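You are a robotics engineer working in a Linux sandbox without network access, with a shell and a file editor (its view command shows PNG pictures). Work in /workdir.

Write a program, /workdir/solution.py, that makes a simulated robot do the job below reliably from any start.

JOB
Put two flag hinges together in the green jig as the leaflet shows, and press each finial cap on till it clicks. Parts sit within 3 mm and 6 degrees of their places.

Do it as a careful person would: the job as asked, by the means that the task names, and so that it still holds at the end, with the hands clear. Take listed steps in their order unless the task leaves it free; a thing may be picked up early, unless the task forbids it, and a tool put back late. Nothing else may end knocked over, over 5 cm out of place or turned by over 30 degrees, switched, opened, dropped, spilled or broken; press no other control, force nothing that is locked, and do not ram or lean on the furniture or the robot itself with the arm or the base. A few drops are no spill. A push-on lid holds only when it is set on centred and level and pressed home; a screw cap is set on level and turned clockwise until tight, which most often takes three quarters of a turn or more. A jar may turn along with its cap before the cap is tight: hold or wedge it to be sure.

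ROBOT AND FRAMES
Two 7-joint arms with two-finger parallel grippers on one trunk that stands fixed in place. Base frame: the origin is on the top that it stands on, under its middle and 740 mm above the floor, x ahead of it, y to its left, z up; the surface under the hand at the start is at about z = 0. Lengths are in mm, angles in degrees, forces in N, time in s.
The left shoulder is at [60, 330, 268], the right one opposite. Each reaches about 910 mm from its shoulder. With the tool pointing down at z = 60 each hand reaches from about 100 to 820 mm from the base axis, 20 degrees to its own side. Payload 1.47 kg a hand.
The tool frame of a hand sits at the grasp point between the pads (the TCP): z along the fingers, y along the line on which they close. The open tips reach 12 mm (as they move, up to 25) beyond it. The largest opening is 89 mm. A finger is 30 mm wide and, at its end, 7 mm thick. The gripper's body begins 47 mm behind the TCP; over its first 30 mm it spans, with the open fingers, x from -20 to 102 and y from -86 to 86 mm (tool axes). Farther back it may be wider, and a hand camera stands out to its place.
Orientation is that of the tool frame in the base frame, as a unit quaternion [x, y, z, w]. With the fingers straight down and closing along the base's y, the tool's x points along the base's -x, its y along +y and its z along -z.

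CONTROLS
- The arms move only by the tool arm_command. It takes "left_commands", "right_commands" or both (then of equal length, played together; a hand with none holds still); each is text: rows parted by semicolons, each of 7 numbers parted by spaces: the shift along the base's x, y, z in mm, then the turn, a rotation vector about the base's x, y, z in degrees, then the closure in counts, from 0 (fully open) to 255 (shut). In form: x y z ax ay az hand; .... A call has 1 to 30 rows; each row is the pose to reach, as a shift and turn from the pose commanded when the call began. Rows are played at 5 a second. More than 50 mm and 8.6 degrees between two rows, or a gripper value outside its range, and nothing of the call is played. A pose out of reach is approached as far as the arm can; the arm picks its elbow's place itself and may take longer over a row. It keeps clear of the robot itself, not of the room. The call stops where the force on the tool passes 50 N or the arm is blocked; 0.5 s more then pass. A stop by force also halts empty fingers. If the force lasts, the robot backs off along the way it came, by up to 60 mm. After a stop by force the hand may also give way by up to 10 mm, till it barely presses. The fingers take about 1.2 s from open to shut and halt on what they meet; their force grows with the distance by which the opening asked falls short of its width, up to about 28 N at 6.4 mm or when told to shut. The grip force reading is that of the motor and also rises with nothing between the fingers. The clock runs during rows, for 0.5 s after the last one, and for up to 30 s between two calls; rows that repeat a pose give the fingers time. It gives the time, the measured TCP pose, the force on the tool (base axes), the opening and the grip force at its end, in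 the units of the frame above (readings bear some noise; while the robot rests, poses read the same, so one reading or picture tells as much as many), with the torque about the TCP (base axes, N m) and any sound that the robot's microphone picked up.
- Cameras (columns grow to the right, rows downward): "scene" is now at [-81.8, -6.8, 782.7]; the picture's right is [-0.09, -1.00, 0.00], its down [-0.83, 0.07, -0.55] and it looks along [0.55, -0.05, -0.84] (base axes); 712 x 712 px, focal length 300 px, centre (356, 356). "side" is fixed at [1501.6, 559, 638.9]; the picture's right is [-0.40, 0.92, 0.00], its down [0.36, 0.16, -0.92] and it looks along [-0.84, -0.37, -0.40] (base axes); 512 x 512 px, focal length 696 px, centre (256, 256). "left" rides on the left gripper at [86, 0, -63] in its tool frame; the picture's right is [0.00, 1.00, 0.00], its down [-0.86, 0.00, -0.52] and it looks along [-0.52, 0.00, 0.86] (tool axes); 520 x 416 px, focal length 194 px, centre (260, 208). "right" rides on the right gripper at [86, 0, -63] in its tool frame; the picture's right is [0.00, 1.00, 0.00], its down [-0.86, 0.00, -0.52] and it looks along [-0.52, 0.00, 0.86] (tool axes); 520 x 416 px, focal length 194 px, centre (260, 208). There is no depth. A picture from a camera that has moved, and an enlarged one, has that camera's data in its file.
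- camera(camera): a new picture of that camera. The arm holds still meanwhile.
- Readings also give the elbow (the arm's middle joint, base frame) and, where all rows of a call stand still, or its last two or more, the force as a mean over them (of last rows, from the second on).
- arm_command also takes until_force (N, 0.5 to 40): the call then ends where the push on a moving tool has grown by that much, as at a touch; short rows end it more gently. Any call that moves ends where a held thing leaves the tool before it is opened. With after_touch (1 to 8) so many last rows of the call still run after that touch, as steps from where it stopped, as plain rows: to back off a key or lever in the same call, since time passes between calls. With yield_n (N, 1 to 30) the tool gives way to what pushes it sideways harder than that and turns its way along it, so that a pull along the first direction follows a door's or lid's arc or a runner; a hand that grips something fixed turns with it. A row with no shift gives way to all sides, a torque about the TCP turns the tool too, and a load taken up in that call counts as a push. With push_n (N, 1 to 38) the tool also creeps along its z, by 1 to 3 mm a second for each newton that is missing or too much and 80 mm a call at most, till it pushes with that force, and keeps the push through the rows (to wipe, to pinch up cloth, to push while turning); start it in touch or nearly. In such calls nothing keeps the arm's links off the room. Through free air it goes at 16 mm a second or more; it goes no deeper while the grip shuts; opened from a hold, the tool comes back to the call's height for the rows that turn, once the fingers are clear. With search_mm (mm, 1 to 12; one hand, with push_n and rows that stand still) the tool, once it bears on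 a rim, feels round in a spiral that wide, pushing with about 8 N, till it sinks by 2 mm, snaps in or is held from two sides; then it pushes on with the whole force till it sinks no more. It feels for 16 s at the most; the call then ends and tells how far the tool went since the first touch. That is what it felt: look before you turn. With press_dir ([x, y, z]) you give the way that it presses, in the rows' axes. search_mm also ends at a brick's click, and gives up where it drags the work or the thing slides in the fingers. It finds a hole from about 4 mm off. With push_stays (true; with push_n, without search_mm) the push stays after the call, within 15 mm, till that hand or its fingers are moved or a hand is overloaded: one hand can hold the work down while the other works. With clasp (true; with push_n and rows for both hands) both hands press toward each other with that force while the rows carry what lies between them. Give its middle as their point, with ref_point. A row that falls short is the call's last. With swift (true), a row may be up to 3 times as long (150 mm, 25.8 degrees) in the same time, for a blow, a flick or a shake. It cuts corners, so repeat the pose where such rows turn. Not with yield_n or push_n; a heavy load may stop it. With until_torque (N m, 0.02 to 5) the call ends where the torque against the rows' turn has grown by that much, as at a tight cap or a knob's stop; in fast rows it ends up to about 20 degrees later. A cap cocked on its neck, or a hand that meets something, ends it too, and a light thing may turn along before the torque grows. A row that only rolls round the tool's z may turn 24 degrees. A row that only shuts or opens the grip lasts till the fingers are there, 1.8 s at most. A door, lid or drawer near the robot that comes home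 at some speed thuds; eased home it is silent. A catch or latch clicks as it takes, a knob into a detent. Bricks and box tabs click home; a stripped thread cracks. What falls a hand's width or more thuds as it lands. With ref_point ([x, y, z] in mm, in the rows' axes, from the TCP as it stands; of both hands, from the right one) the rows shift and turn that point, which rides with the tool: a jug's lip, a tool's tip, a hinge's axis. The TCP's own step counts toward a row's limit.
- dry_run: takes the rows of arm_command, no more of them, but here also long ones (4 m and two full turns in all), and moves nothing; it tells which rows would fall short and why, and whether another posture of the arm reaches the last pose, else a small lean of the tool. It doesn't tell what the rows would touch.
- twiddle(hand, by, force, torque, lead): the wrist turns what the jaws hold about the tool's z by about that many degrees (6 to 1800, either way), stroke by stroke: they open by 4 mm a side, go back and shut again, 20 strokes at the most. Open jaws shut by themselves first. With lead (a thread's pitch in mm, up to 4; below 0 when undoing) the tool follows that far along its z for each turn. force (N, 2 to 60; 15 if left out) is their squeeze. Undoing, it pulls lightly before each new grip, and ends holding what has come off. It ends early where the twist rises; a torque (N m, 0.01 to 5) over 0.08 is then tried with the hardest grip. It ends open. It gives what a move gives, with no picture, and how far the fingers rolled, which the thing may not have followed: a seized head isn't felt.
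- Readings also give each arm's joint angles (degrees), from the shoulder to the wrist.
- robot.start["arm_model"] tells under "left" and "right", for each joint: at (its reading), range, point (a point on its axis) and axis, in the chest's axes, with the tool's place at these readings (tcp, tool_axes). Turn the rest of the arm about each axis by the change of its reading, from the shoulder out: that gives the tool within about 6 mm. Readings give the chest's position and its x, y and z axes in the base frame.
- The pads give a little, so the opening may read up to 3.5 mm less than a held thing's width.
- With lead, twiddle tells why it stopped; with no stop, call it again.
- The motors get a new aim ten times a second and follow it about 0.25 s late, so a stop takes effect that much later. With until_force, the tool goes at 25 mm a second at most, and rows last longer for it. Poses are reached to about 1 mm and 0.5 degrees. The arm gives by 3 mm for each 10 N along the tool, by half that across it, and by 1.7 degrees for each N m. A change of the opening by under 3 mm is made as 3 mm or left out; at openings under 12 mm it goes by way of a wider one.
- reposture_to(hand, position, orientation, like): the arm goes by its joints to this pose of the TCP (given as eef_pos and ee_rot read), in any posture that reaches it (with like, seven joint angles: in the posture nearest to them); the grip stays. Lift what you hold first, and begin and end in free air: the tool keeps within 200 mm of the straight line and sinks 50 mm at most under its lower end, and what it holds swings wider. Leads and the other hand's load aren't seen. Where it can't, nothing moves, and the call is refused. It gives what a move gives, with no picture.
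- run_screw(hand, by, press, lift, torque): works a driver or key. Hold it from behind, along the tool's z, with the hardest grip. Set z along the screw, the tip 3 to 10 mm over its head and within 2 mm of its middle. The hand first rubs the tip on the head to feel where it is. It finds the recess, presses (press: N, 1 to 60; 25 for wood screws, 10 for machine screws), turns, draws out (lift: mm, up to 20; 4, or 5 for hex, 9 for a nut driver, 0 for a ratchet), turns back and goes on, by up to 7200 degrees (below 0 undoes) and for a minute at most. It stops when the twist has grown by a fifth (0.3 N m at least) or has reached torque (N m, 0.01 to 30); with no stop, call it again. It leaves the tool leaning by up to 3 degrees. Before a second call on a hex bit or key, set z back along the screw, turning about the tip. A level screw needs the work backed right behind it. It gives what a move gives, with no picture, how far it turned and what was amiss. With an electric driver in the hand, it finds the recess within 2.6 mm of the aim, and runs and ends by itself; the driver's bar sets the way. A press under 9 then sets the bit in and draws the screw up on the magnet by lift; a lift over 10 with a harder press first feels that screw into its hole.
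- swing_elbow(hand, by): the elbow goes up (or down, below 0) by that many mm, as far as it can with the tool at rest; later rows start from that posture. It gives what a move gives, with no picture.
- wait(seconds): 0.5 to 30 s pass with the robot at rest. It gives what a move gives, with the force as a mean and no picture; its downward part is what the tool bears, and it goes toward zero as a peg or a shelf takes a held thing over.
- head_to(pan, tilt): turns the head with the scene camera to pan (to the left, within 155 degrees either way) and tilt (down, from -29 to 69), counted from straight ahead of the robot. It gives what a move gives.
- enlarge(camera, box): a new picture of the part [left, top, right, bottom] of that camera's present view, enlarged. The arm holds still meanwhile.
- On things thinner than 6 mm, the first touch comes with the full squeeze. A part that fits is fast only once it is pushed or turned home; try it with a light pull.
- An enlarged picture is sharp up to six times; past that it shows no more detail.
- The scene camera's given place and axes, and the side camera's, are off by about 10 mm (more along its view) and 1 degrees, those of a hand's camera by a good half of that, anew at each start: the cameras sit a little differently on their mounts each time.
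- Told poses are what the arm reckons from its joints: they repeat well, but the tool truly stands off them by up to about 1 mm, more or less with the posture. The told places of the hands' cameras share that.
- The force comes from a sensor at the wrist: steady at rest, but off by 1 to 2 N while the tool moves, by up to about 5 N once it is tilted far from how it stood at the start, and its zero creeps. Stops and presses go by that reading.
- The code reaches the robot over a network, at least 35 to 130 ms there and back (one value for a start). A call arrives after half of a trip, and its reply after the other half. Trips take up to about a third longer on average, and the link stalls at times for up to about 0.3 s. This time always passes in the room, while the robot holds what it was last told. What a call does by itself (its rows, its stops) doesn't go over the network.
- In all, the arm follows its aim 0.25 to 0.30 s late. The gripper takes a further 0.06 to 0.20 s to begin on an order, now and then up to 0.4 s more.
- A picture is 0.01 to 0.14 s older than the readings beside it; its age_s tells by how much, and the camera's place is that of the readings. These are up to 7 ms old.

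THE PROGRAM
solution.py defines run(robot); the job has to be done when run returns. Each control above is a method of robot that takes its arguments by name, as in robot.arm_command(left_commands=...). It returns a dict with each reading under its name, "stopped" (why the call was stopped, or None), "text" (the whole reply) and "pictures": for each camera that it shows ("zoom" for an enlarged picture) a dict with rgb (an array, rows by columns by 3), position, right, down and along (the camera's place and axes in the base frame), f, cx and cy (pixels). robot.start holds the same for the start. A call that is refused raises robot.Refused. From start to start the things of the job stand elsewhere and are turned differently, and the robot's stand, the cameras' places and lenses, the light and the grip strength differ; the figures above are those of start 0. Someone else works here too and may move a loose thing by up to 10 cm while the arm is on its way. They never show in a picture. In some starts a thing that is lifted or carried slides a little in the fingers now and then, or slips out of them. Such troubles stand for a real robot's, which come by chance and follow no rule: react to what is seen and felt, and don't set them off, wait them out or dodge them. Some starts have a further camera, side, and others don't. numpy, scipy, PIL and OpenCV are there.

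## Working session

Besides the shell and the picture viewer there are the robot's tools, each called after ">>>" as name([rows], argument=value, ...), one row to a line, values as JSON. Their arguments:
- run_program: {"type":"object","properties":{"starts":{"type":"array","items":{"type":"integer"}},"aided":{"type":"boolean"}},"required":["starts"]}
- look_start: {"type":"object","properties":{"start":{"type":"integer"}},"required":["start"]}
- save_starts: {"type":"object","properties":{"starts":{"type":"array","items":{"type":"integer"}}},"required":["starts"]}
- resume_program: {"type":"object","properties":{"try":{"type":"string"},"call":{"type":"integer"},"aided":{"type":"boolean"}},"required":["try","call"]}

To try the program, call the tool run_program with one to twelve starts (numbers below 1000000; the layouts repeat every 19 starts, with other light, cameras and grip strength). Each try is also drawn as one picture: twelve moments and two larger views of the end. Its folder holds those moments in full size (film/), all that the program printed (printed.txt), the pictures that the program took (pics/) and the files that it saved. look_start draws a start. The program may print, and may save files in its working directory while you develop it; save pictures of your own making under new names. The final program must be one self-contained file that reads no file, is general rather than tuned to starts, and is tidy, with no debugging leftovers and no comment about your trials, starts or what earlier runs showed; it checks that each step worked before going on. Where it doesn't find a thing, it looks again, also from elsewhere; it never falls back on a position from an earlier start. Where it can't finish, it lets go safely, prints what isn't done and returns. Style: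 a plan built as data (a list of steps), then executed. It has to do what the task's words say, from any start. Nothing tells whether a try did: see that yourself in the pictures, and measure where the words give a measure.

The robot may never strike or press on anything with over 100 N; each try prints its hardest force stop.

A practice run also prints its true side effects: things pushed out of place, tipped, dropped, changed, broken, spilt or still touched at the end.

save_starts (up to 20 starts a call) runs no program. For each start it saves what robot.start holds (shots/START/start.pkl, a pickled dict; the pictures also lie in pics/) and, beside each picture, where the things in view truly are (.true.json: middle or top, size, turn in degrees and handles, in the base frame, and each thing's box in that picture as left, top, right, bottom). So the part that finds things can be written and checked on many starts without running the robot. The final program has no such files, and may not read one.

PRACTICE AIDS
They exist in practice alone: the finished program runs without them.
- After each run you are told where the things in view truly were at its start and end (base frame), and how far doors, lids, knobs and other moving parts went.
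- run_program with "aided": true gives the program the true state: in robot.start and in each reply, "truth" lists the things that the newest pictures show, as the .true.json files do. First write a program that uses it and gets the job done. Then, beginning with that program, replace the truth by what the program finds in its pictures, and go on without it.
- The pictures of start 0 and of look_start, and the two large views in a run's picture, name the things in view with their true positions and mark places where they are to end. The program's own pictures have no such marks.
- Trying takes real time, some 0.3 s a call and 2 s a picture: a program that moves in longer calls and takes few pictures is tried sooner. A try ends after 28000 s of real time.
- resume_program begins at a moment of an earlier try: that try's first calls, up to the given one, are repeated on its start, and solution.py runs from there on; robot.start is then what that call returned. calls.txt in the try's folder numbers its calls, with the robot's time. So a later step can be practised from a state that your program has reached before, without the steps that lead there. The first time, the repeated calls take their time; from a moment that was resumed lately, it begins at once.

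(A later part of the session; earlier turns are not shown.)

```bash
cd /workdir; ls; wc -l src/*.py; cat dev/build.sh
```

```text
data
dev
pics
runs
shots
solution.py
src
start0
    10 src/p0_head.py
   334 src/p1_geometry.py
   153 src/p2_shapes.py
   289 src/p3_fitting.py
   343 src/p4_finding.py
   202 src/p5_robot.py
   184 src/p6_motion.py
   158 src/p7_looking.py
   277 src/p8_planning.py
   209 src/p9_handling.py
   140 src/pz_job.py
  2299 total
#!/bin/sh
# build.sh            -> final file;  build.sh dev/t_x.py -> with recorder and that main
cd /workdir
if [ -z "$1" ]; then cat src/p*.py > solution.py; else cat src/p*.py dev/rec.py "$@" > solution.py; fi
python3 -m py_compile solution.py && rm -rf __pycache__ && wc -l solution.py
```

```bash
cd /workdir; cat src/p9_handling.py src/pz_job.py
```

```text
# ---------------------------------------------------------------- handling parts

TOUCH = 5.0             # N: the push at which a feeling move ends
HOME = 3.5              # a part that is felt to land no higher than this over its goal is there


class Hands:
    """Picks parts up, puts them down and presses on them."""

    def __init__(self, planner):
        self.planner, self.mover, self.bench = planner, planner.mover, planner.bench
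        self.unseen = set()     # the parts that a hand on its way to them did not see

    def reach(self, arm, target, stance):
        """Swings to a pose near a stance, in a posture like its own."""
        joints = self.mover.follow(arm, [target], stance.joints)
        if joints is None:
            raise Trouble("the pose is out of reach")
        self.mover.travel(arm, target, joints[0])

    def sight(self, arm, part):
        """Measures a part afresh from where the hand is; tells whether it is still there."""
        view = arm.view(part.middle, part.shape.radius + 12)
        steep = angle_between(view.eye - part.middle, Z) < 50 and not is_leaning(part)
        freedom = ACROSS if not steep else SLIDING if part.kind.round and abs(part.at[2, 2]) > 0.99 else ON_TOP
        seen = fit_closely(view, part, freedom, self.bench.besides(part))
        log("sight", seen.middle - part.middle, rotation_vector(part.at, seen.at), "%.2f" % seen.score)
        if seen.score < 0.45 or seen.offset_from(part) > 6:
            return False
        part.at = seen.at
        return True

    def approach(self, transfer):
        """Brings the open fingers round a part, with two looks at it on the way."""
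        arm, part = transfer.arm, transfer.part
        tool = inverse(part.at) @ transfer.pick.at
        for back, step in ((40, 20), (5, 5)):
            if not self.sight(arm, part) and part not in self.unseen:
                self.unseen.add(part)
                raise Trouble(f"the {part.kind.name} is not seen where it was")
            stopped = arm.line(backed(part.at @ tool, back), step, until_force=TOUCH)
            if stopped:
                break
        self.unseen.discard(part)
        if not stopped:
            arm.line(part.at @ tool, 1.5, until_force=TOUCH)
        log("at grip", six(inverse(part.at @ tool) @ arm.at))
        if distance(arm.at, part.at @ tool) > 3:
            raise Trouble(f"the fingers met something on their way to the {part.kind.name}")

    @staticmethod
    def skim(arm, grip):
        """Feels for the top under the open fingers, and takes the height at which they will close just over it."""
        planned = arm.aim
        growth = (finger_reach(grip.pinch.width) - finger_reach(grip.opening)) * -planned[2, 2]
        touched = arm.line(lifted(planned, -growth - 3.5), 0.8, until_force=3)
        log("skim", bool(touched), arm.at[2, 3] + growth - planned[2, 3], arm.reading("contact_force"))
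        arm.line(lifted(planned, arm.at[2, 3] + growth + 0.3 - planned[2, 3]) if touched else planned)

    def pick(self, transfer):
        arm, part, grip = transfer.arm, transfer.part, transfer.grip
        start = backed(transfer.pick.at, STAND_OFF)
        arm.set_gap(grip.opening)
        self.reach(arm, start, transfer.pick)
        try:
            self.approach(transfer)
            if grip.skims:
                self.skim(arm, grip)
            arm.set_gap(0)
            if not arm.spans(grip.pinch.width):
                arm.set_gap(grip.opening)
                raise Trouble(f"the fingers did not close on the {part.kind.name}")
        except Trouble:
            arm.line(start, 15)
            raise
        arm.load, arm.grip = part.placed(inverse(grip.at)), grip
        free, away = way_out(arm.aim, self.bench.depth_on_pin(part))
        self.bench.things.remove(part)
        if arm.play(between(arm.aim, free, 6) + between(free, away, 20)):
            arm.line(away, 15)
        self.check_hold(arm)

    @staticmethod
    def check_hold(arm):
        if not arm.holds():
            raise Trouble(f"the {arm.load.kind.name} has slipped out of the fingers")

    def measure_load(self, arm):
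        """Sees how the part sits in the fingers; tells whether it has slid in them."""
        self.check_hold(arm)
        load, width = arm.load, arm.grip.pinch.width
        hand = [obstacle(gripper_shape(round(width))), *(obstacle(FINGER, at) for at in finger_frames(width))]
        view = arm.in_hand(arm.view(carry(arm.at, load.middle), load.shape.radius + 14), hand)
        seen, slid = fit_closely(view, load, ACROSS), fit_closely(view, load, IN_FINGERS)
        log("load", seen.middle - load.middle, rotation_vector(load.at, seen.at), "%.2f" % seen.score, "| loose", slid.middle - load.middle, rotation_vector(load.at, slid.at), "%.2f" % slid.score, "gap", arm.gap)
        steady = seen.offset_from(load) < 1.8 and seen.score > max(0.6, slid.score - 0.15)
        if not steady:
            pads, down = (finger_reach(width) - 7) * Z, -arm.at[2, :3] * [1, 0, 1]
            guesses = [load.placed(pose(pads + slide * down) @ turn(Y, angle) @ pose(-pads) @ load.at)
                       for slide, angle in grid((0, 5, 10), (-36, -24, -12, 0, 12, 24, 36))]
            seen = max([seen, *(fit_closely(view, guess, IN_FINGERS) for guess in guesses)],
                       key=lambda guess: guess.score - 0.005 * guess.offset_from(load))
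            log("SLID", seen.middle - load.middle, rotation_vector(load.at, seen.at), "%.2f" % seen.score)
        if seen.score < 0.35:
            return False
        arm.load = seen
        return seen.offset_from(load) > 2.5

    def hover(self, arm, goal, stance):
        """Brings the load before its goal; gives the stance from which it goes there as it now sits in the fingers."""
        end = stance.at @ arm.load.at
        self.reach(arm, way_in(stance.at, goal.depth)[0], stance)
        if self.measure_load(arm):
            stance = self.planner.putting(arm, arm.load, replace(arm.grip, at=inverse(arm.load.at)), goal)
            if not stance:
                raise Trouble(f"the {arm.load.kind.name} has slid too far in the fingers")
            end = stance.at @ arm.load.at
            self.reach(arm, way_in(stance.at, goal.depth)[0], stance)
            self.measure_load(arm)
        return stance, end

    @staticmethod
    def tool_for(arm, end, planned):
        """The tool's pose that puts its load there; a round part keeps the planned heading of the hand."""
        load = arm.load
        if not load.kind.round or abs(load.at[1, 2]) > 0.7:
            return end @ inverse(load.at)
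        held = frame(load.at[:3, 3], load.at[:3, 2], Y)
        return frame(end[:3, 3], end[:3, 2], planned[:3, 1]) @ inverse(held)

    @staticmethod
    def lower(arm, target, depth):
        """Feels down to a pose, slowly where the part enters and where it lands; tells how far over it that ended."""
        arm.line(lifted(target, depth + ENTRY), 15)
        heights = [depth + ENTRY, depth + 3, max(depth - 4, 2.5), 2.5, -5]
        arm.play([at for top, end, step in zip(heights, heights[1:], (4, 1.2, 5, 1.0)) if top > end
                  for at in between(lifted(target, top), lifted(target, end), step)], until_force=TOUCH)
        short = arm.at[2, 3] - target[2, 3]
        log("lowered %.1f of %.0f" % (short, depth), arm.reading("contact_force"))
        if short > HOME and arm.holds() and depth and (arm.load.kind is PIN or short < depth - 5):
            arm.play([arm.aim], push_n=10, search_mm=4, press_dir=[0, 0, -1])
            log("SEARCHED", arm.at[:3, 3] - target[:3, 3])
        return arm.at[2, 3] - target[2, 3]

    @staticmethod
    def let_go(arm):
        arm.set_gap(arm.grip.opening)
        arm.load = None
        near = backed(arm.aim, 24)
        arm.play(between(arm.aim, near, 8) + between(near, backed(arm.aim, STAND_OFF), 20))

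    def put(self, arm, goal, stance, aim=None):
        """Takes the load to its goal and lets go of it; aim tells by sight how far off the goal is. Gives the part."""
        kind = arm.load.kind
        for _ in range(3):
            stance, end = self.hover(arm, goal, stance)
            end = goal.nearest(end)
            end = pose(aim()) @ end if aim else end
            target = self.tool_for(arm, end, stance.at)
            short = self.lower(arm, target, goal.depth)
            threaded = kind is not PIN and short < goal.depth - 5
            if abs(short) < HOME + (not goal.depth) or threaded or not arm.holds():
                self.let_go(arm)
                return Thing(kind, lifted(end, short * (short > HOME or kind is CAP) * bool(goal.depth)))
            arm.line(way_in(target, goal.depth)[1], 6)
            arm.line(way_in(stance.at, goal.depth)[0], 15)
        raise Trouble(f"the {kind.name} does not come to rest where it should")

    def put_by(self, arm, goal, stance):
        """Puts the load down on the table."""
        part = self.put(arm, goal, stance)
        part.at = squared_up(part, 1)
        self.bench.things.append(part)
        return part

    def set_down(self, arm):
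        """Puts the load down wherever it can, as it would rest or else as it is held."""
        held = arm.load.placed(arm.at @ arm.load.at)
        as_held = pose(-held.middle * [1, 1, 0] - held.lowest * Z) @ held.at
        rests = [at for rest in held.kind.rests for at in either_way_up(held.kind, rest)]
        for rest, height, spot in itertools.product([*rests, as_held], (0, 4, 10), self.planner.free_spots(held)):
            goal, grip = Goal(pose(spot + height * Z) @ SPINS @ rest, 0), replace(arm.grip, at=inverse(arm.load.at))
            if angle_between((rest @ grip.at)[:3, 2], -Z) < MOST_TILT:
                stance = self.planner.putting(arm, held, grip, goal)
                if stance:
                    return self.put_by(arm, goal, stance)
        raise Trouble(f"there is no room to put the {held.kind.name} down")

    def press(self, cap):
        """Presses on a cap with the shut fingertips; tells whether it clicked, and how far it was left over its place."""
        arm, stance = self.planner.pressing(cap)
        arm.set_gap(0)
        self.reach(arm, way_in(stance.at, 0)[0], stance)
        seen = fit_closely(arm.view(cap.middle, 30), cap, ACROSS_ONLY, self.bench.besides(cap))
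        log("cap seen", seen.middle - cap.middle, "%.2f" % seen.score)
        target = pose((seen.middle - cap.middle) * [1, 1, 0]) @ stance.at
        arm.line(lifted(target, 14), 15)
        arm.line(lifted(target, -10), 1.2, until_force=3)
        log("touch", arm.at[:3, 3] - target[:3, 3], arm.reading("contact_force"))
        arm.line(lifted(target, -28), 1.2, until_force=38)
        log("pressed", arm.at[:3, 3] - target[:3, 3], arm.reading("contact_force"))
        arm.line(lifted(target, 14), 8)
        arm.line(lifted(target, -10), 1.2, until_force=3)
        log("touch", arm.at[:3, 3] - target[:3, 3], arm.reading("contact_force"))
        arm.line(way_in(stance.at, 0)[0], 15)
        seen = fit_closely(arm.view(cap.middle, 30), cap, ACROSS_ONLY, self.bench.besides(cap))
        log("cap seen", seen.middle - cap.middle, "%.2f" % seen.score)


# ---------------------------------------------------------------- the job

EASY = 14.0             # the cost of a transfer under which no better one is looked for


@dataclass(frozen=True)
class Seat:
    """A part's place in one of the two hinges."""
    name: str
    kind: Kind
    bottom: float           # the height of its underside
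    floor: float            # the fingers stay over this height
    flag: float             # degrees from pointing outward
    end: int                # 0 or 1: at which end of the jig

    @property
    def depth(self):
        return (JIG_TOP if self.kind is PIN else PIN_TIP) - self.bottom

    @property
    def slack(self):
        """How far off a part may be and yet be there; a cap stands high till it is pressed."""
        return 10 if self.kind is CAP else HOME

    def at(self, jig):
        height = self.bottom + self.kind.height / 2
        return jig.at @ turn(Z, 180 * self.end) @ shift(SOCKET_X, 0, height) @ turn(Z, self.flag)

    def goal(self, jig):
        poses = self.at(jig) @ (SPINS if self.kind.round else SPINS[:1])
        return Goal(poses, self.floor, self.depth)


LAYERS = [("pin", PIN, SOCKET_FLOOR, 40, 0), ("lower leaf", LEAF, 18, 36, 0), ("thrust ring", RING, 58, 50, 0),
          ("upper leaf", LEAF, 66, 84, 180), ("washer", WASHER, 106, 100, 0), ("cap", CAP, 110, 102, 0)]
SEATS = [Seat(*layer, end) for layer in LAYERS for end in (0, 1)]


class Fitter:
    """Does the steps of the plan."""

    def __init__(self, robot):
        self.rig, self.bench = Rig(robot), Bench()
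        self.mover = Mover(self.rig, self.bench)
        self.lookout, self.planner = Lookout(self.mover), Planner(self.mover)
        self.hands = Hands(self.planner)

    def aim(self, arm, seat):
        """How far off its known place the socket or the tip of the pin is seen."""
        place = seat.at(self.bench.jig)[:3, 3]
        if seat.kind is PIN:
            mark, point = self.bench.jig, place * [1, 1, 0] + JIG_TOP * Z
        else:
            mark = self.bench.mounted[SEATS[seat.end]]
            point = carry(mark.at, (PIN.height / 2 - 4) * Z)
        view = arm.view(point, 24)
        view.robot_parts.append(arm.load.placed(arm.at @ arm.load.at))
        seen = fit_closely(view, mark, ACROSS_ONLY, self.bench.besides(mark))
        log("aim", seen.middle - mark.middle, "%.2f" % seen.score)
        return (carry(seen.at @ inverse(mark.at), point) - place) * [1, 1, 0]

    def next_transfer(self, seat):
        goal = seat.goal(self.bench.jig)
        parts = sorted(self.bench.loose(seat.kind), key=lambda part: distance(part.at, goal.poses[0]))
        for hops in (1, 2, 3):
            routes = []
            for part in parts:
                if all(route.cost > EASY for route in routes):
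                    routes += filter(None, [self.planner.route(part, goal, hops)])
            if routes:
                return min(routes, key=lambda transfer: transfer.cost)
        raise Trouble(f"there is no way to take a {seat.kind.name} to its place")

    def find_on_pin(self, seat):
        """Looks from two sides for a part at a seat or higher up its pin; notes it if it is there."""
        due = Thing(seat.kind, seat.at(self.bench.jig))
        views = self.lookout.views_of(due.at[:3, 3], 280, 100)
        coarse = [view.shrunk(2) for view in views]
        rises, angles = np.arange(0, seat.depth + 1, 4), np.arange(0, 360, 360 if seat.kind.round else 7.5)
        guesses = [due.placed(lifted(due.at, rise) @ turn(Z, angle)) for rise, angle in grid(rises, angles)]
        guesses = guesses[:1] + sorted(guesses[1:], key=lambda guess: -agreement(coarse, guess, self.bench.things))[:8]
        for guess in guesses:
            fit(views, {guess: THREADED}, self.bench.things, blurs=(6, 4, 3, 2, 1.5, 1))
            guess.score = agreement(coarse, guess, self.bench.things)
        part = max(guesses, key=lambda guess: guess.score)
        log("on pin", desc(part), part.score, part.offset_from(due))
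        if part.score > 0.55:
            self.bench.things.append(part)
            if part.offset_from(due) < seat.slack:
                self.bench.mounted[seat] = part

    def check_seat(self, arm, seat, part):
        """Sees that a part that was let go is in its seat."""
        seen = fit_closely(arm.view(part.middle, part.shape.radius + 12), part, ACROSS, self.bench.things)
        log("check", seen.middle - part.middle, rotation_vector(part.at, seen.at), "%.2f" % seen.score)
        if seen.score > 0.5 and seen.offset_from(part) < 2 and part.lowest < seat.bottom + seat.slack:
            self.bench.things.append(part)
            self.bench.mounted[seat] = part
        else:
            self.find_on_pin(seat)
        if seat not in self.bench.mounted:
            raise Trouble(f"the {seat.name} is not seen in its place")

    def carry_out(self, transfer, seat=None):
        """Makes a transfer. If it goes wrong, empties the hand and finds out where the part now is."""
        arm, part = transfer.arm, transfer.part
        log_transfer(transfer)
        try:
            self.hands.pick(transfer)
            if transfer.goal.depth:
                self.check_seat(arm, seat, self.hands.put(arm, transfer.goal, transfer.put, lambda: self.aim(arm, seat)))
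            else:
                self.lookout.examined.add(self.hands.put_by(arm, transfer.goal, transfer.put))
        except Trouble as trouble:
            log("TROUBLE", trouble)
            place = arm.at[:3, 3]
            if part in self.bench.things:
                place = part.middle
                self.planner.failures += [transfer.pick.at] * (part not in self.hands.unseen)
                self.lookout.examine(part)
            elif arm.holds():
                self.planner.failures.append(transfer.put.at)
                self.lookout.examine(self.hands.set_down(arm))
            elif arm.load:
                arm.load = None
                if transfer.goal.depth and np.linalg.norm((place - transfer.end[:3, 3])[:2]) < 70:
                    self.find_on_pin(seat)
            self.lookout.take_stock([part.kind], place)
            raise

    def mount(self, seat):
        for _ in range(6):
            if not self.bench.loose(seat.kind):
                self.lookout.take_stock([seat.kind], self.bench.jig.middle)
            self.carry_out(self.next_transfer(seat), seat)
            if seat in self.bench.mounted:
                return
        raise Trouble(f"the {seat.name} gets no nearer to its place")
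```

```bash
cd /workdir; cat src/p5_robot.py src/p8_planning.py
```

```text
# ---------------------------------------------------------------- the robot

WIDEST = 88.9
LINK_RADIUS = 48.0


class Trouble(Exception):
    """A step did not work out."""


def seen_from(picture, at):
    return {**picture, "position": at[:3, 3], "right": at[:3, 0], "along": at[:3, 2]}


class Chain:
    """The kinematics of one arm, for many postures at a time."""

    def __init__(self, start, side):
        model, origin, axes = start["arm_model"][side], start["chest position"], np.array(start["chest axes"])
        self.zero = np.array(model["at"], float)
        self.points = np.array(model["point"]) @ axes + origin
        self.axes = unit(np.array(model["axis"]) @ axes)
        self.crosses = [np.cross(np.eye(3), axis) for axis in self.axes]
        tool_axes = np.array(model["tool_axes"]) @ axes
        self.tool = frame(np.array(model["tcp"]) @ axes + origin, tool_axes[2], tool_axes[0])
        self.shoulder = self.points[1]
        low, high = np.array(model["range"], float).T
        self.low, self.high = low + [10, 10, 10, 43, 10, 10, 14], high - [10, 10, 10, 14, 10, 25, 14]

    def forward(self, joints):
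        """The tool's poses, and a point on each joint's axis and its direction."""
        angles = np.radians(joints - self.zero)[:, :, None, None]
        turned, moved = np.tile(np.eye(3), (len(joints), 1, 1)), np.zeros((len(joints), 3))
        points, axes = [], []
        for j, cross in enumerate(self.crosses):
            points.append(turned @ self.points[j] + moved)
            axes.append(turned @ self.axes[j])
            turned = turned @ (np.eye(3) + np.sin(angles[:, j]) * cross + (1 - np.cos(angles[:, j])) * (cross @ cross))
            moved = points[-1] - turned @ self.points[j]
        poses = np.tile(np.eye(4), (len(joints), 1, 1))
        poses[:, :3, :3], poses[:, :3, 3] = turned, moved
        return poses @ self.tool, np.stack(points, 1), np.stack(axes, 1)

    def solve(self, poses, seeds, stiff=2):
        """Postures near the seeds for these poses, and which of them get there; the stiff joint hardly turns."""
        joints = np.array(seeds, float)
        ease = np.where(np.arange(7) == stiff, 0.1, 1.0)
        open_ = np.arange(len(joints))
        for _ in range(40):
            at, points, axes = self.forward(joints[open_])
            spin = Rotation.from_matrix(poses[open_, :3, :3] @ at[:, :3, :3].transpose(0, 2, 1)).as_rotvec()
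            error = np.hstack([(poses[open_, :3, 3] - at[:, :3, 3]) / 300, spin])
            slopes = np.concatenate([np.cross(axes, at[:, None, :3, 3] - points) / 300, axes], 2) * ease[:, None]
            system = slopes.transpose(0, 2, 1) @ slopes + 1e-3 * np.eye(6)
            step = np.degrees(slopes @ np.linalg.solve(system, error[..., None]))[..., 0] * ease
            moved = joints[open_] + step * 20 / np.maximum(np.abs(step).max(1, keepdims=True), 20)
            moved[:, 6] = (moved[:, 6] + 180) % 360 - 180
            moved[:, :6] = np.clip(moved[:, :6], self.low[:6], self.high[:6])
            joints[open_] = moved
            open_ = open_[np.abs(error).max(1) > 1e-3]
            if not len(open_):
                break
        reached = (joints[:, 6] > self.low[6]) & (joints[:, 6] < self.high[6])
        reached[open_] = False
        return joints, reached

    def seeds(self, poses, swing=0.0):
        """Postures that face these poses with the elbow up, swung aside by some degrees."""
        seeds = np.tile([0, 0, swing, 110, 0, 70, 0.0], (len(poses), 1))
        seeds[:, 0] = heading((poses[:, :3, 3] - self.shoulder).T) * self.axes[0, 2] - swing
        return seeds

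    def spine(self, joints):
        """Points along the middle of the links' housings, from the shoulder to the flange."""
        tool, points, axes = self.forward(joints)
        _, shoulder, upper, elbow, _, wrist, _ = points.transpose(1, 0, 2)
        across = axes.transpose(1, 0, 2) * self.axes[0, 2]
        up, back = unit(upper - shoulder), -tool[:, :3, 2]
        fore = axes[:, 4] * np.sign(((elbow - wrist) * axes[:, 4]).sum(1, keepdims=True))
        return np.array([
            shoulder + 70 * across[1], shoulder + 70 * across[1] + 120 * up, shoulder + 160 * up, shoulder + 270 * up,
            elbow + 15 * across[3], elbow - 75 * across[3], wrist + 260 * fore - 70 * across[3], wrist + 235 * fore,
            wrist + 110 * fore, wrist + 65 * fore + 38 * across[5], wrist + 38 * across[5], wrist - 22 * across[5],
            tool[:, :3, 3] + 250 * back, tool[:, :3, 3] + 170 * back])


class Arm:
    """One arm with its gripper and camera."""

    def __init__(self, rig, side):
        self.rig, self.side = rig, side
        self.chain = Chain(rig.robot.start, side)
        self.first_picture = rig.robot.start["pictures"][side]
        self.camera = inverse(self.at) @ View(self.first_picture, Mount()).told
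        self.mount = Mount(carry(inverse(self.camera), 8 * Z))
        self.aim, self.closure = self.at, 0     # what it was last told
        self.load, self.grip = None, None       # the part in its fingers, in the tool frame, and how it took it

    def reading(self, name):
        return np.array(self.rig.readings[f"{self.side}_{name}"], float)

    @property
    def at(self):
        return pose(self.reading("eef_pos"), Rotation.from_quat(self.reading("ee_rot")).as_matrix())

    @property
    def joints(self):
        return self.reading("joint angles")

    @property
    def gap(self):
        return float(self.reading("finger_gap"))

    def spans(self, width):
        return max(width - 4.5, 1.4) < self.gap < width + 2.5

    def holds(self):
        return self.load is not None and self.gap > max(1.4, 0.4 * self.grip.pinch.width)

    def body(self):
        """The arm as it stands, from the shoulder out to the fingers."""
        spine, links = self.chain.spine(self.joints[None])[:, 0], Shape(1)
        for a, b in zip(spine, spine[1:]):
            beyond = 0.6 * LINK_RADIUS * unit(b - a)
            links.rod(a - beyond, b + beyond, LINK_RADIUS)
        return [obstacle(links), obstacle(gripper_shape(round(self.gap)), self.at),
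                *(obstacle(FINGER, self.at @ at) for at in finger_frames(self.gap))]

    def note_aim(self, target, strayed):
        there = distance(self.at, target) < 2.5 and np.linalg.norm(rotation_vector(self.at, target)) < 1.5
        self.aim = target if there and not strayed else self.at

    def play(self, poses, **options):
        """Moves through the poses; tells why it stopped early, if it did."""
        for first in range(0, len(poses), 30):
            some = poses[first:first + 30]
            rows = [(*(p[:3, 3] - self.aim[:3, 3]), *rotation_vector(self.aim, p)) for p in some]
            text = "; ".join(" ".join(f"{v:.2f}" for v in row) + f" {self.closure}" for row in rows)
            stopped = self.rig.call("arm_command", **{f"{self.side}_commands": text}, **options)
            self.note_aim(some[-1], stopped or "push_n" in options)
            if stopped:
                return stopped
        return None

    def line(self, target, step=25.0, **options):
        """Moves straight to a pose, by step mm a row."""
        return self.play(between(self.aim, target, step), **options)

    def set_gap(self, gap):
        self.closure = int(np.clip(round(255 * (1 - gap / WIDEST)), 0, 255))
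        return self.play([self.aim])

    def swing(self, joints, target):
        """Goes by the joints to a pose."""
        stopped = self.rig.call("reposture_to", hand=self.side, position=target[:3, 3].tolist(), like=joints.tolist(),
                                orientation=Rotation.from_matrix(target[:3, :3]).as_quat().tolist())
        self.note_aim(target, stopped)
        return stopped

    def whole_view(self):
        """The camera as it stands now, to tell what it would see."""
        return View(seen_from(self.first_picture, self.at @ self.camera), self.mount, self.rig.bodies())

    def view(self, point=None, radius=None):
        """A picture from the hand's camera: all of it, or enlarged to so many mm round a point."""
        if point is None:
            picture = self.rig.robot.camera(camera=self.side)["pictures"][self.side]
        else:
            whole = self.whole_view()
            half = whole.size / 2 * np.clip(2 * radius * whole.scale(point) / whole.size[1], 1 / 6, 1)
            middle = np.clip(whole.project(point), half, whole.size - half)
            box = np.round([*(middle - half), *(middle + half)]).astype(int).tolist()
            picture = self.rig.robot.enlarge(camera=self.side, box=box)["pictures"]["zoom"]
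        return View(picture, self.mount, self.rig.bodies())

    def in_hand(self, view, robot_parts):
        """The same view in the tool's frame."""
        return View(seen_from(view.picture, self.camera), self.mount, robot_parts)


class Rig:
    """The robot, with its latest readings."""

    def __init__(self, robot):
        self.robot = robot
        self.readings = dict(robot.start)
        self.arms = [Arm(self, "left"), Arm(self, "right")]

    def call(self, control, **arguments):
        try:
            self.readings.update(getattr(self.robot, control)(**arguments))
        except self.robot.Refused as refusal:
            return f"refused: {refusal}"
        return self.readings["stopped"]

    def other(self, arm):
        return self.arms[arm is self.arms[0]]

    def bodies(self):
        return [*TRUNK, *self.arms[0].body(), *self.arms[1].body()]


# ---------------------------------------------------------------- choosing grips and routes

MOST_TILT = 62.0        # of the tool from straight down
STAND_OFF = 100.0       # how far back along the tool a hand begins and ends its work on a part
ENTRY = 12.0            # how far over its goal a part begins to go straight down
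SIGHTING = 45.0         # how far back from there the hand looks at the goal
SPINS = np.array([turn(Z, angle) for angle in range(0, 360, 15)])


@dataclass(eq=False)
class Pinch:
    """Two opposite sides of a part that the pads can bear on, in a frame whose y axis joins them."""
    at: np.ndarray
    width: float
    sides: tuple            # for each pad, the points (x, z) that it should cover
    least: float            # the share of them that gives a hold
    cost: float = 0.0
    walls: tuple = ()       # planes (normal, height) in the part's frame that the fingers must stay over
    skim: float = 1.0       # how far the fingers stay over what the part lies on
    sure: bool = True       # it holds the part truly enough for a seat


@dataclass(eq=False)
class Grip:
    at: np.ndarray          # the tool in the part's frame
    pinch: Pinch
    opening: float
    cost: float = 0.0
    skims: bool = False     # the fingertips have to feel for the top under the part


@dataclass
class Stance:
    at: np.ndarray
    joints: np.ndarray
    cost: float


@dataclass
class Goal:
    """Where a part is to go: any of some poses, which differ by a turn about the vertical."""
    poses: np.ndarray
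    floor: float            # the fingers stay over this height
    depth: float = 0.0      # how far the part slides down a pin or into a socket

    def nearest(self, at):
        return self.poses[np.argmax(self.poses[:, :3, :3].reshape(-1, 9) @ at[:3, :3].ravel())]


@dataclass
class Transfer:
    arm: Arm
    part: Thing
    grip: Grip
    pick: Stance
    put: Stance
    goal: Goal
    cost: float

    @property
    def end(self):
        return self.put.at @ inverse(self.grip.at)


def across(width, z0, z1, least, **more):
    return Pinch(np.eye(4), width, (grid((0,), np.linspace(z0, z1, 12)),) * 2, least, **more)


def end_to_end(slope):
    """From a leaf's barrel to the end of its flag, at the slope at which it may lie."""
    drop, length = 56 * np.sin(np.radians(slope)), np.arange(-12, 12.1)
    sides = grid((0,), length), grid(drop + np.array([-1, 0, 1]), length)
    return Pinch(turn(Z, slope - 90) @ shift(y=23.4), 64.8, sides, 0.03, 6.0, skim=0.2, sure=False)


def by_flag(middle, cost):
    return Pinch(np.eye(4), 3, (grid(middle + np.arange(-10, 11, 4), np.arange(5, 20, 3)),) * 2, 0.3, cost, ((X, 12),))


def by_ends(kind, points, cost):
    return Pinch(turn(X, 90), kind.height, (points,) * 2, 0.6, cost, sure=False)


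PINCHES = {PIN: [across(10, 16, 50, 0.25), across(10, 10, 22, 0.35, cost=4, skim=0.2)],
           LEAF: [by_flag(32, 0), by_flag(54, 3), across(18, 12, 19, 0.6, cost=4), *map(end_to_end, (-7.7, 0, 7.7)),
                  by_ends(LEAF, grid((-7, 7, 14), (-2, 2)), 2)],
           RING: [across(22, -3.5, 3.5, 0.4)],
           WASHER: [across(22, -2, 2, 0.3, skim=0.2)],
           CAP: [across(18, -13.5, -0.5, 0.35), by_ends(CAP, grid((-2, 2), (-2, 2)), 4)]}


@lru_cache(maxsize=None)
def holds_of(pinch, side, lean):
    """The tool's pose over a pinch, the shifts of it that give a hold, and what each costs, the best first."""
    offsets = grid(np.arange(-16, 16.1), np.arange(-18, 6.1, 0.25))
    centre, axes = np.concatenate(pinch.sides).mean(0), turn(Z, side) @ turn(Y, lean)
    covered = []
    for points in pinch.sides:
        x, z = (((points - centre) @ axes[:3:2, :3:2]) + offsets[:, None]).transpose(2, 0, 1)
        covered.append(np.clip(np.minimum(15 - np.abs(x), -1.42 - z) / 1.5, 0, 1).mean(1))
    hold = np.minimum(*covered)
    offsets, hold = offsets[hold >= pinch.least], hold[hold >= pinch.least]
    costs = pinch.cost + 3 * pinch.least / hold + (offsets[:, 0] / 14) ** 2 + np.abs(offsets[:, 1] + 6) / 100
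    shifts = np.column_stack([-offsets[:, 0], 0 * hold, -offsets[:, 1] - finger_reach(pinch.width)])
    return pinch.at @ shift(centre[0], 0, centre[1]) @ axes, shifts[np.argsort(costs)], np.sort(costs)


def grips_of(pinch, ends):
    """The grips by a pinch that keep the fingers over the floor (normal, height) at both ends of a transfer."""
    if max(abs(pinch.at[:3, 1] @ normal) for normal, _ in ends) > 0.45:
        return
    tips = np.concatenate([carry(at, solid.corners) for at in finger_frames(pinch.width) for solid in FINGER.solids])
    for side, lean in itertools.product((0, 180), np.arange(0, 360, 7.5)):
        along = (pinch.at @ turn(Z, side) @ turn(Y, lean))[:3, 2]
        tilts = np.array([angle_between(-along, normal) for normal, _ in ends])
        if tilts.max() > MOST_TILT:
            continue
        tool, shifts, costs = holds_of(pinch, side, lean)
        room = [(carry(tool, tips) @ normal).min() + shifts @ (normal @ tool[:3, :3]) - height
                for normal, height in (*ends, *pinch.walls)]
        allowed = [(room[0] >= pinch.skim + rise) & (np.min(room[1:], 0) >= 0) for rise in (-4, 0, 2.5, 5, 9, 12, 16)]
        for best, (spare, cost) in itertools.product({np.argmax(ok) for ok in allowed if ok.any()}, ((11, 0), (5, 3))):
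            cost += costs[best] + (tilts / 15 + (tilts / 30) ** 2).sum()
            yield Grip(tool @ pose(shifts[best]), pinch, max(pinch.width + spare, 12), cost, 0 < room[0][best] < 0.9)


def backed(at, by):
    return at @ shift(z=-by)


def lifted(at, by):
    return shift(z=by) @ at


def way_out(at, depth):
    """From where a part is gripped, so deep on a pin, to where the hand is free to swing."""
    free = lifted(at, depth + 20)
    return [free, backed(free, STAND_OFF - 20)]


def way_in(at, depth):
    """The poses from which a hand looks at the goal, and from which it goes straight down."""
    entry = lifted(at, depth + ENTRY)
    return [backed(entry, SIGHTING), entry]


def either_way_up(kind, at):
    return [at, at @ turn(X, 180)][:1 + kind.reversible]


def stable_rests(kind):
    """The attitudes in which a part is put down, with its middle over the origin."""
    rests = kind.rests[1:2] if kind in (PIN, CAP) else kind.rests if kind is LEAF else kind.rests[:1]
    return [pose(-Thing(kind, at).middle * [1, 1, 0]) @ at for rest in rests for at in either_way_up(kind, rest)]


@lru_cache(maxsize=64)
def closing_cloud(width, opening):
    return Cloud(hand_points(width)[0], *hand_points(opening))


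class Planner:
    """Works out which arm takes a part, how, and by way of which stops."""

    def __init__(self, mover):
        self.mover, self.rig, self.bench = mover, mover.rig, mover.bench
        self.failures = []      # the tool's poses at which gripping or putting down did not work

    def stance(self, arm, part, grip, poses, carrying):
        """The best of these tool poses at which to grip or let go; carrying gives the way of the full hand from it."""
        cloud = closing_cloud(grip.pinch.width, grip.opening)
        with self.bench.supposing(without=[part]):
            poses = poses[self.mover.hand_room(arm, cloud, poses, 1) > -0.6]
            if not len(poses):
                return None
            near, wide = (self.mover.hand_room(arm, cloud, lifted(poses, by), by) for by in (3, 10))
            costs = 2 * (3 - near) + 0.15 * (10 - wide)
            for failure in self.failures:
                costs += 5 * (np.abs(poses - failure)[:, :3] < [0.2, 0.2, 0.2, 8]).all((1, 2))
            load = Cloud((carry(inverse(grip.at), part.shape.skin(8)), 0.0))
            for at, joints, cost in itertools.islice(self.mover.postures(arm, poses[near > 0.8], costs[near > 0.8]), 5):
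                stops = [at, *carrying(at)]
                full = [between(a, b, 12) for a, b in zip(stops, stops[1:])]
                sweep = [*full[0], *full[1], *between(at, backed(at, STAND_OFF), 12)]
                if (self.mover.hand_room(arm, cloud, sweep, 1).min() > 0.5
                        and self.mover.hand_room(arm, load, full[1], 3).min() > 2
                        and self.mover.follow(arm, sweep, joints) is not None):
                    return Stance(at, joints, cost)
        return None

    def putting(self, arm, part, grip, goal):
        return self.stance(arm, part, grip, goal.poses @ grip.at, lambda at: way_in(at, goal.depth)[::-1])

    def pressing(self, cap):
        """The arm and the stance that put the shut fingertips on a cap's ball, as upright as can be."""
        for tilt in (0, 8, -8, 16, -16, 24):
            grip = Grip(backed(shift(z=CAP.height / 2) @ turn(Y, 180 + tilt), finger_reach(0)), across(0, 0, 0, 0), 0)
            stances = [(arm, self.putting(arm, cap, grip, Goal(cap.at @ SPINS, 0))) for arm in self.rig.arms]
            if any(stance for _, stance in stances):
                return min(stances, key=lambda entry: entry[1].cost if entry[1] else np.inf)
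        raise Trouble("no hand can get on top of the cap")

    def picks(self, part, goal):
        """The grips that suit both a part's attitude and the goal's, the best first, and their stances."""
        up, goal_up, depth = part.at[2, :3], goal.poses[0, 2, :3], self.bench.depth_on_pin(part)
        ends = (up, part.lowest - part.at[2, 3]), (goal_up, goal.floor - goal.poses[0, 2, 3])
        spins = SPINS if part.kind.round and abs(up[2]) > 0.99 else SPINS[:1]
        grips = [grip for pinch in PINCHES[part.kind] if pinch.sure or not goal.depth
                 for grip in grips_of(pinch, ends) if len(spins) == 1 or grip.at[1, 1] > 0]

        @lru_cache(maxsize=None)
        def pick(grip, arm):
            return self.stance(arm, part, grip, part.at @ spins @ grip.at, lambda at: way_out(at, depth))

        return sorted(grips, key=lambda grip: grip.cost), pick

    def arms_for(self, *points):
        return [arm for arm in self.rig.arms
                if all(np.linalg.norm(point - arm.chain.shoulder) < 930 for point in points)]

    def transfer(self, part, goal, picks):
        """The best way to take a part to a goal in one grip, or None."""
        best, (grips, pick_of) = None, picks
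        for grip, arm in itertools.product(grips, self.arms_for(part.middle, goal.poses[0, :3, 3])):
            if best and grip.cost > min(best.cost - 2, best.grip.cost + 6):
                break
            pick = pick_of(grip, arm)
            put = pick and self.putting(arm, part, grip, goal)
            if put:
                hidden = part.kind is LEAF and goal.depth > 0 and inverse(grip.at)[0, 3] < -12
                cost = grip.cost + pick.cost + put.cost + 6 * hidden + (arm not in self.mover.working)
                if not best or cost < best.cost:
                    best = Transfer(arm, part, grip, pick, put, goal, cost)
        return best

    def free_spots(self, part):
        """Places on the table with room to put a part down and take it again, the best first."""
        spots = carry(self.bench.jig.at, grid(np.arange(-420, 421, 30), np.arange(-270, 271, 30), (0,)))
        others = [*self.bench.besides(part), *TRUNK]
        feet = np.concatenate([carry(thing.at, thing.shape.skin(20)) for thing in others])
        table = cv2.convexHull(feet[feet[:, 2] < 3, :2].astype(np.float32))
        beyond = np.array([-cv2.pointPolygonTest(table, tuple(spot[:2]), True) for spot in spots])
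        room = np.min([thing.clearance(spots + z * Z) for thing in others for z in (8, 90)], 0)
        reach = np.abs([np.linalg.norm((spots - arm.chain.shoulder)[:, :2], axis=1) - 450 for arm in self.rig.arms])
        way = sum(np.linalg.norm(spots - thing.middle, axis=1) for thing in (part, self.bench.jig))
        costs = (np.maximum(130 - room, 0) / 15 + np.maximum(beyond, 0) / 12 + reach.min(0) / 100
                 + np.minimum(reach.max(0), 300) / 150 + way / 300)
        spots = spots[np.argsort(costs)][room[np.argsort(costs)] > 55]
        for _ in range(6):
            if len(spots):
                yield spots[0]
                spots = spots[np.linalg.norm(spots - spots[0], axis=1) > 110]

    def stops(self, part):
        """Transfers that set a part down on free spots."""
        for rest in stable_rests(part.kind):
            picks = self.picks(part, Goal(rest[None], 0.2))
            headings = [SPINS] if part.kind.round and abs(rest[2, 2]) > 0.99 else [SPINS[i::12] for i in (0, 6, 3, 9)]
            for spot, spins in itertools.product(self.free_spots(part), headings):
                transfer = self.transfer(part, Goal(pose(spot) @ spins @ rest, 0.2), picks)
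                if transfer:
                    yield transfer

    def route(self, part, goal, hops):
        """The first transfer of a route of so many that takes a part to its goal, or None."""
        if hops == 1:
            goals = [replace(goal, poses=poses) for poses in either_way_up(part.kind, goal.poses)]
            transfers = filter(None, [self.transfer(part, one, self.picks(part, one)) for one in goals])
            return min(transfers, key=lambda transfer: transfer.cost, default=None)
        for first in itertools.islice(self.stops(part), 12):
            moved = part.placed(squared_up(part.placed(first.end), 1))
            with self.bench.supposing(without=[part], also=[moved]):
                if self.route(moved, goal, hops - 1):
                    return first
        return None
```

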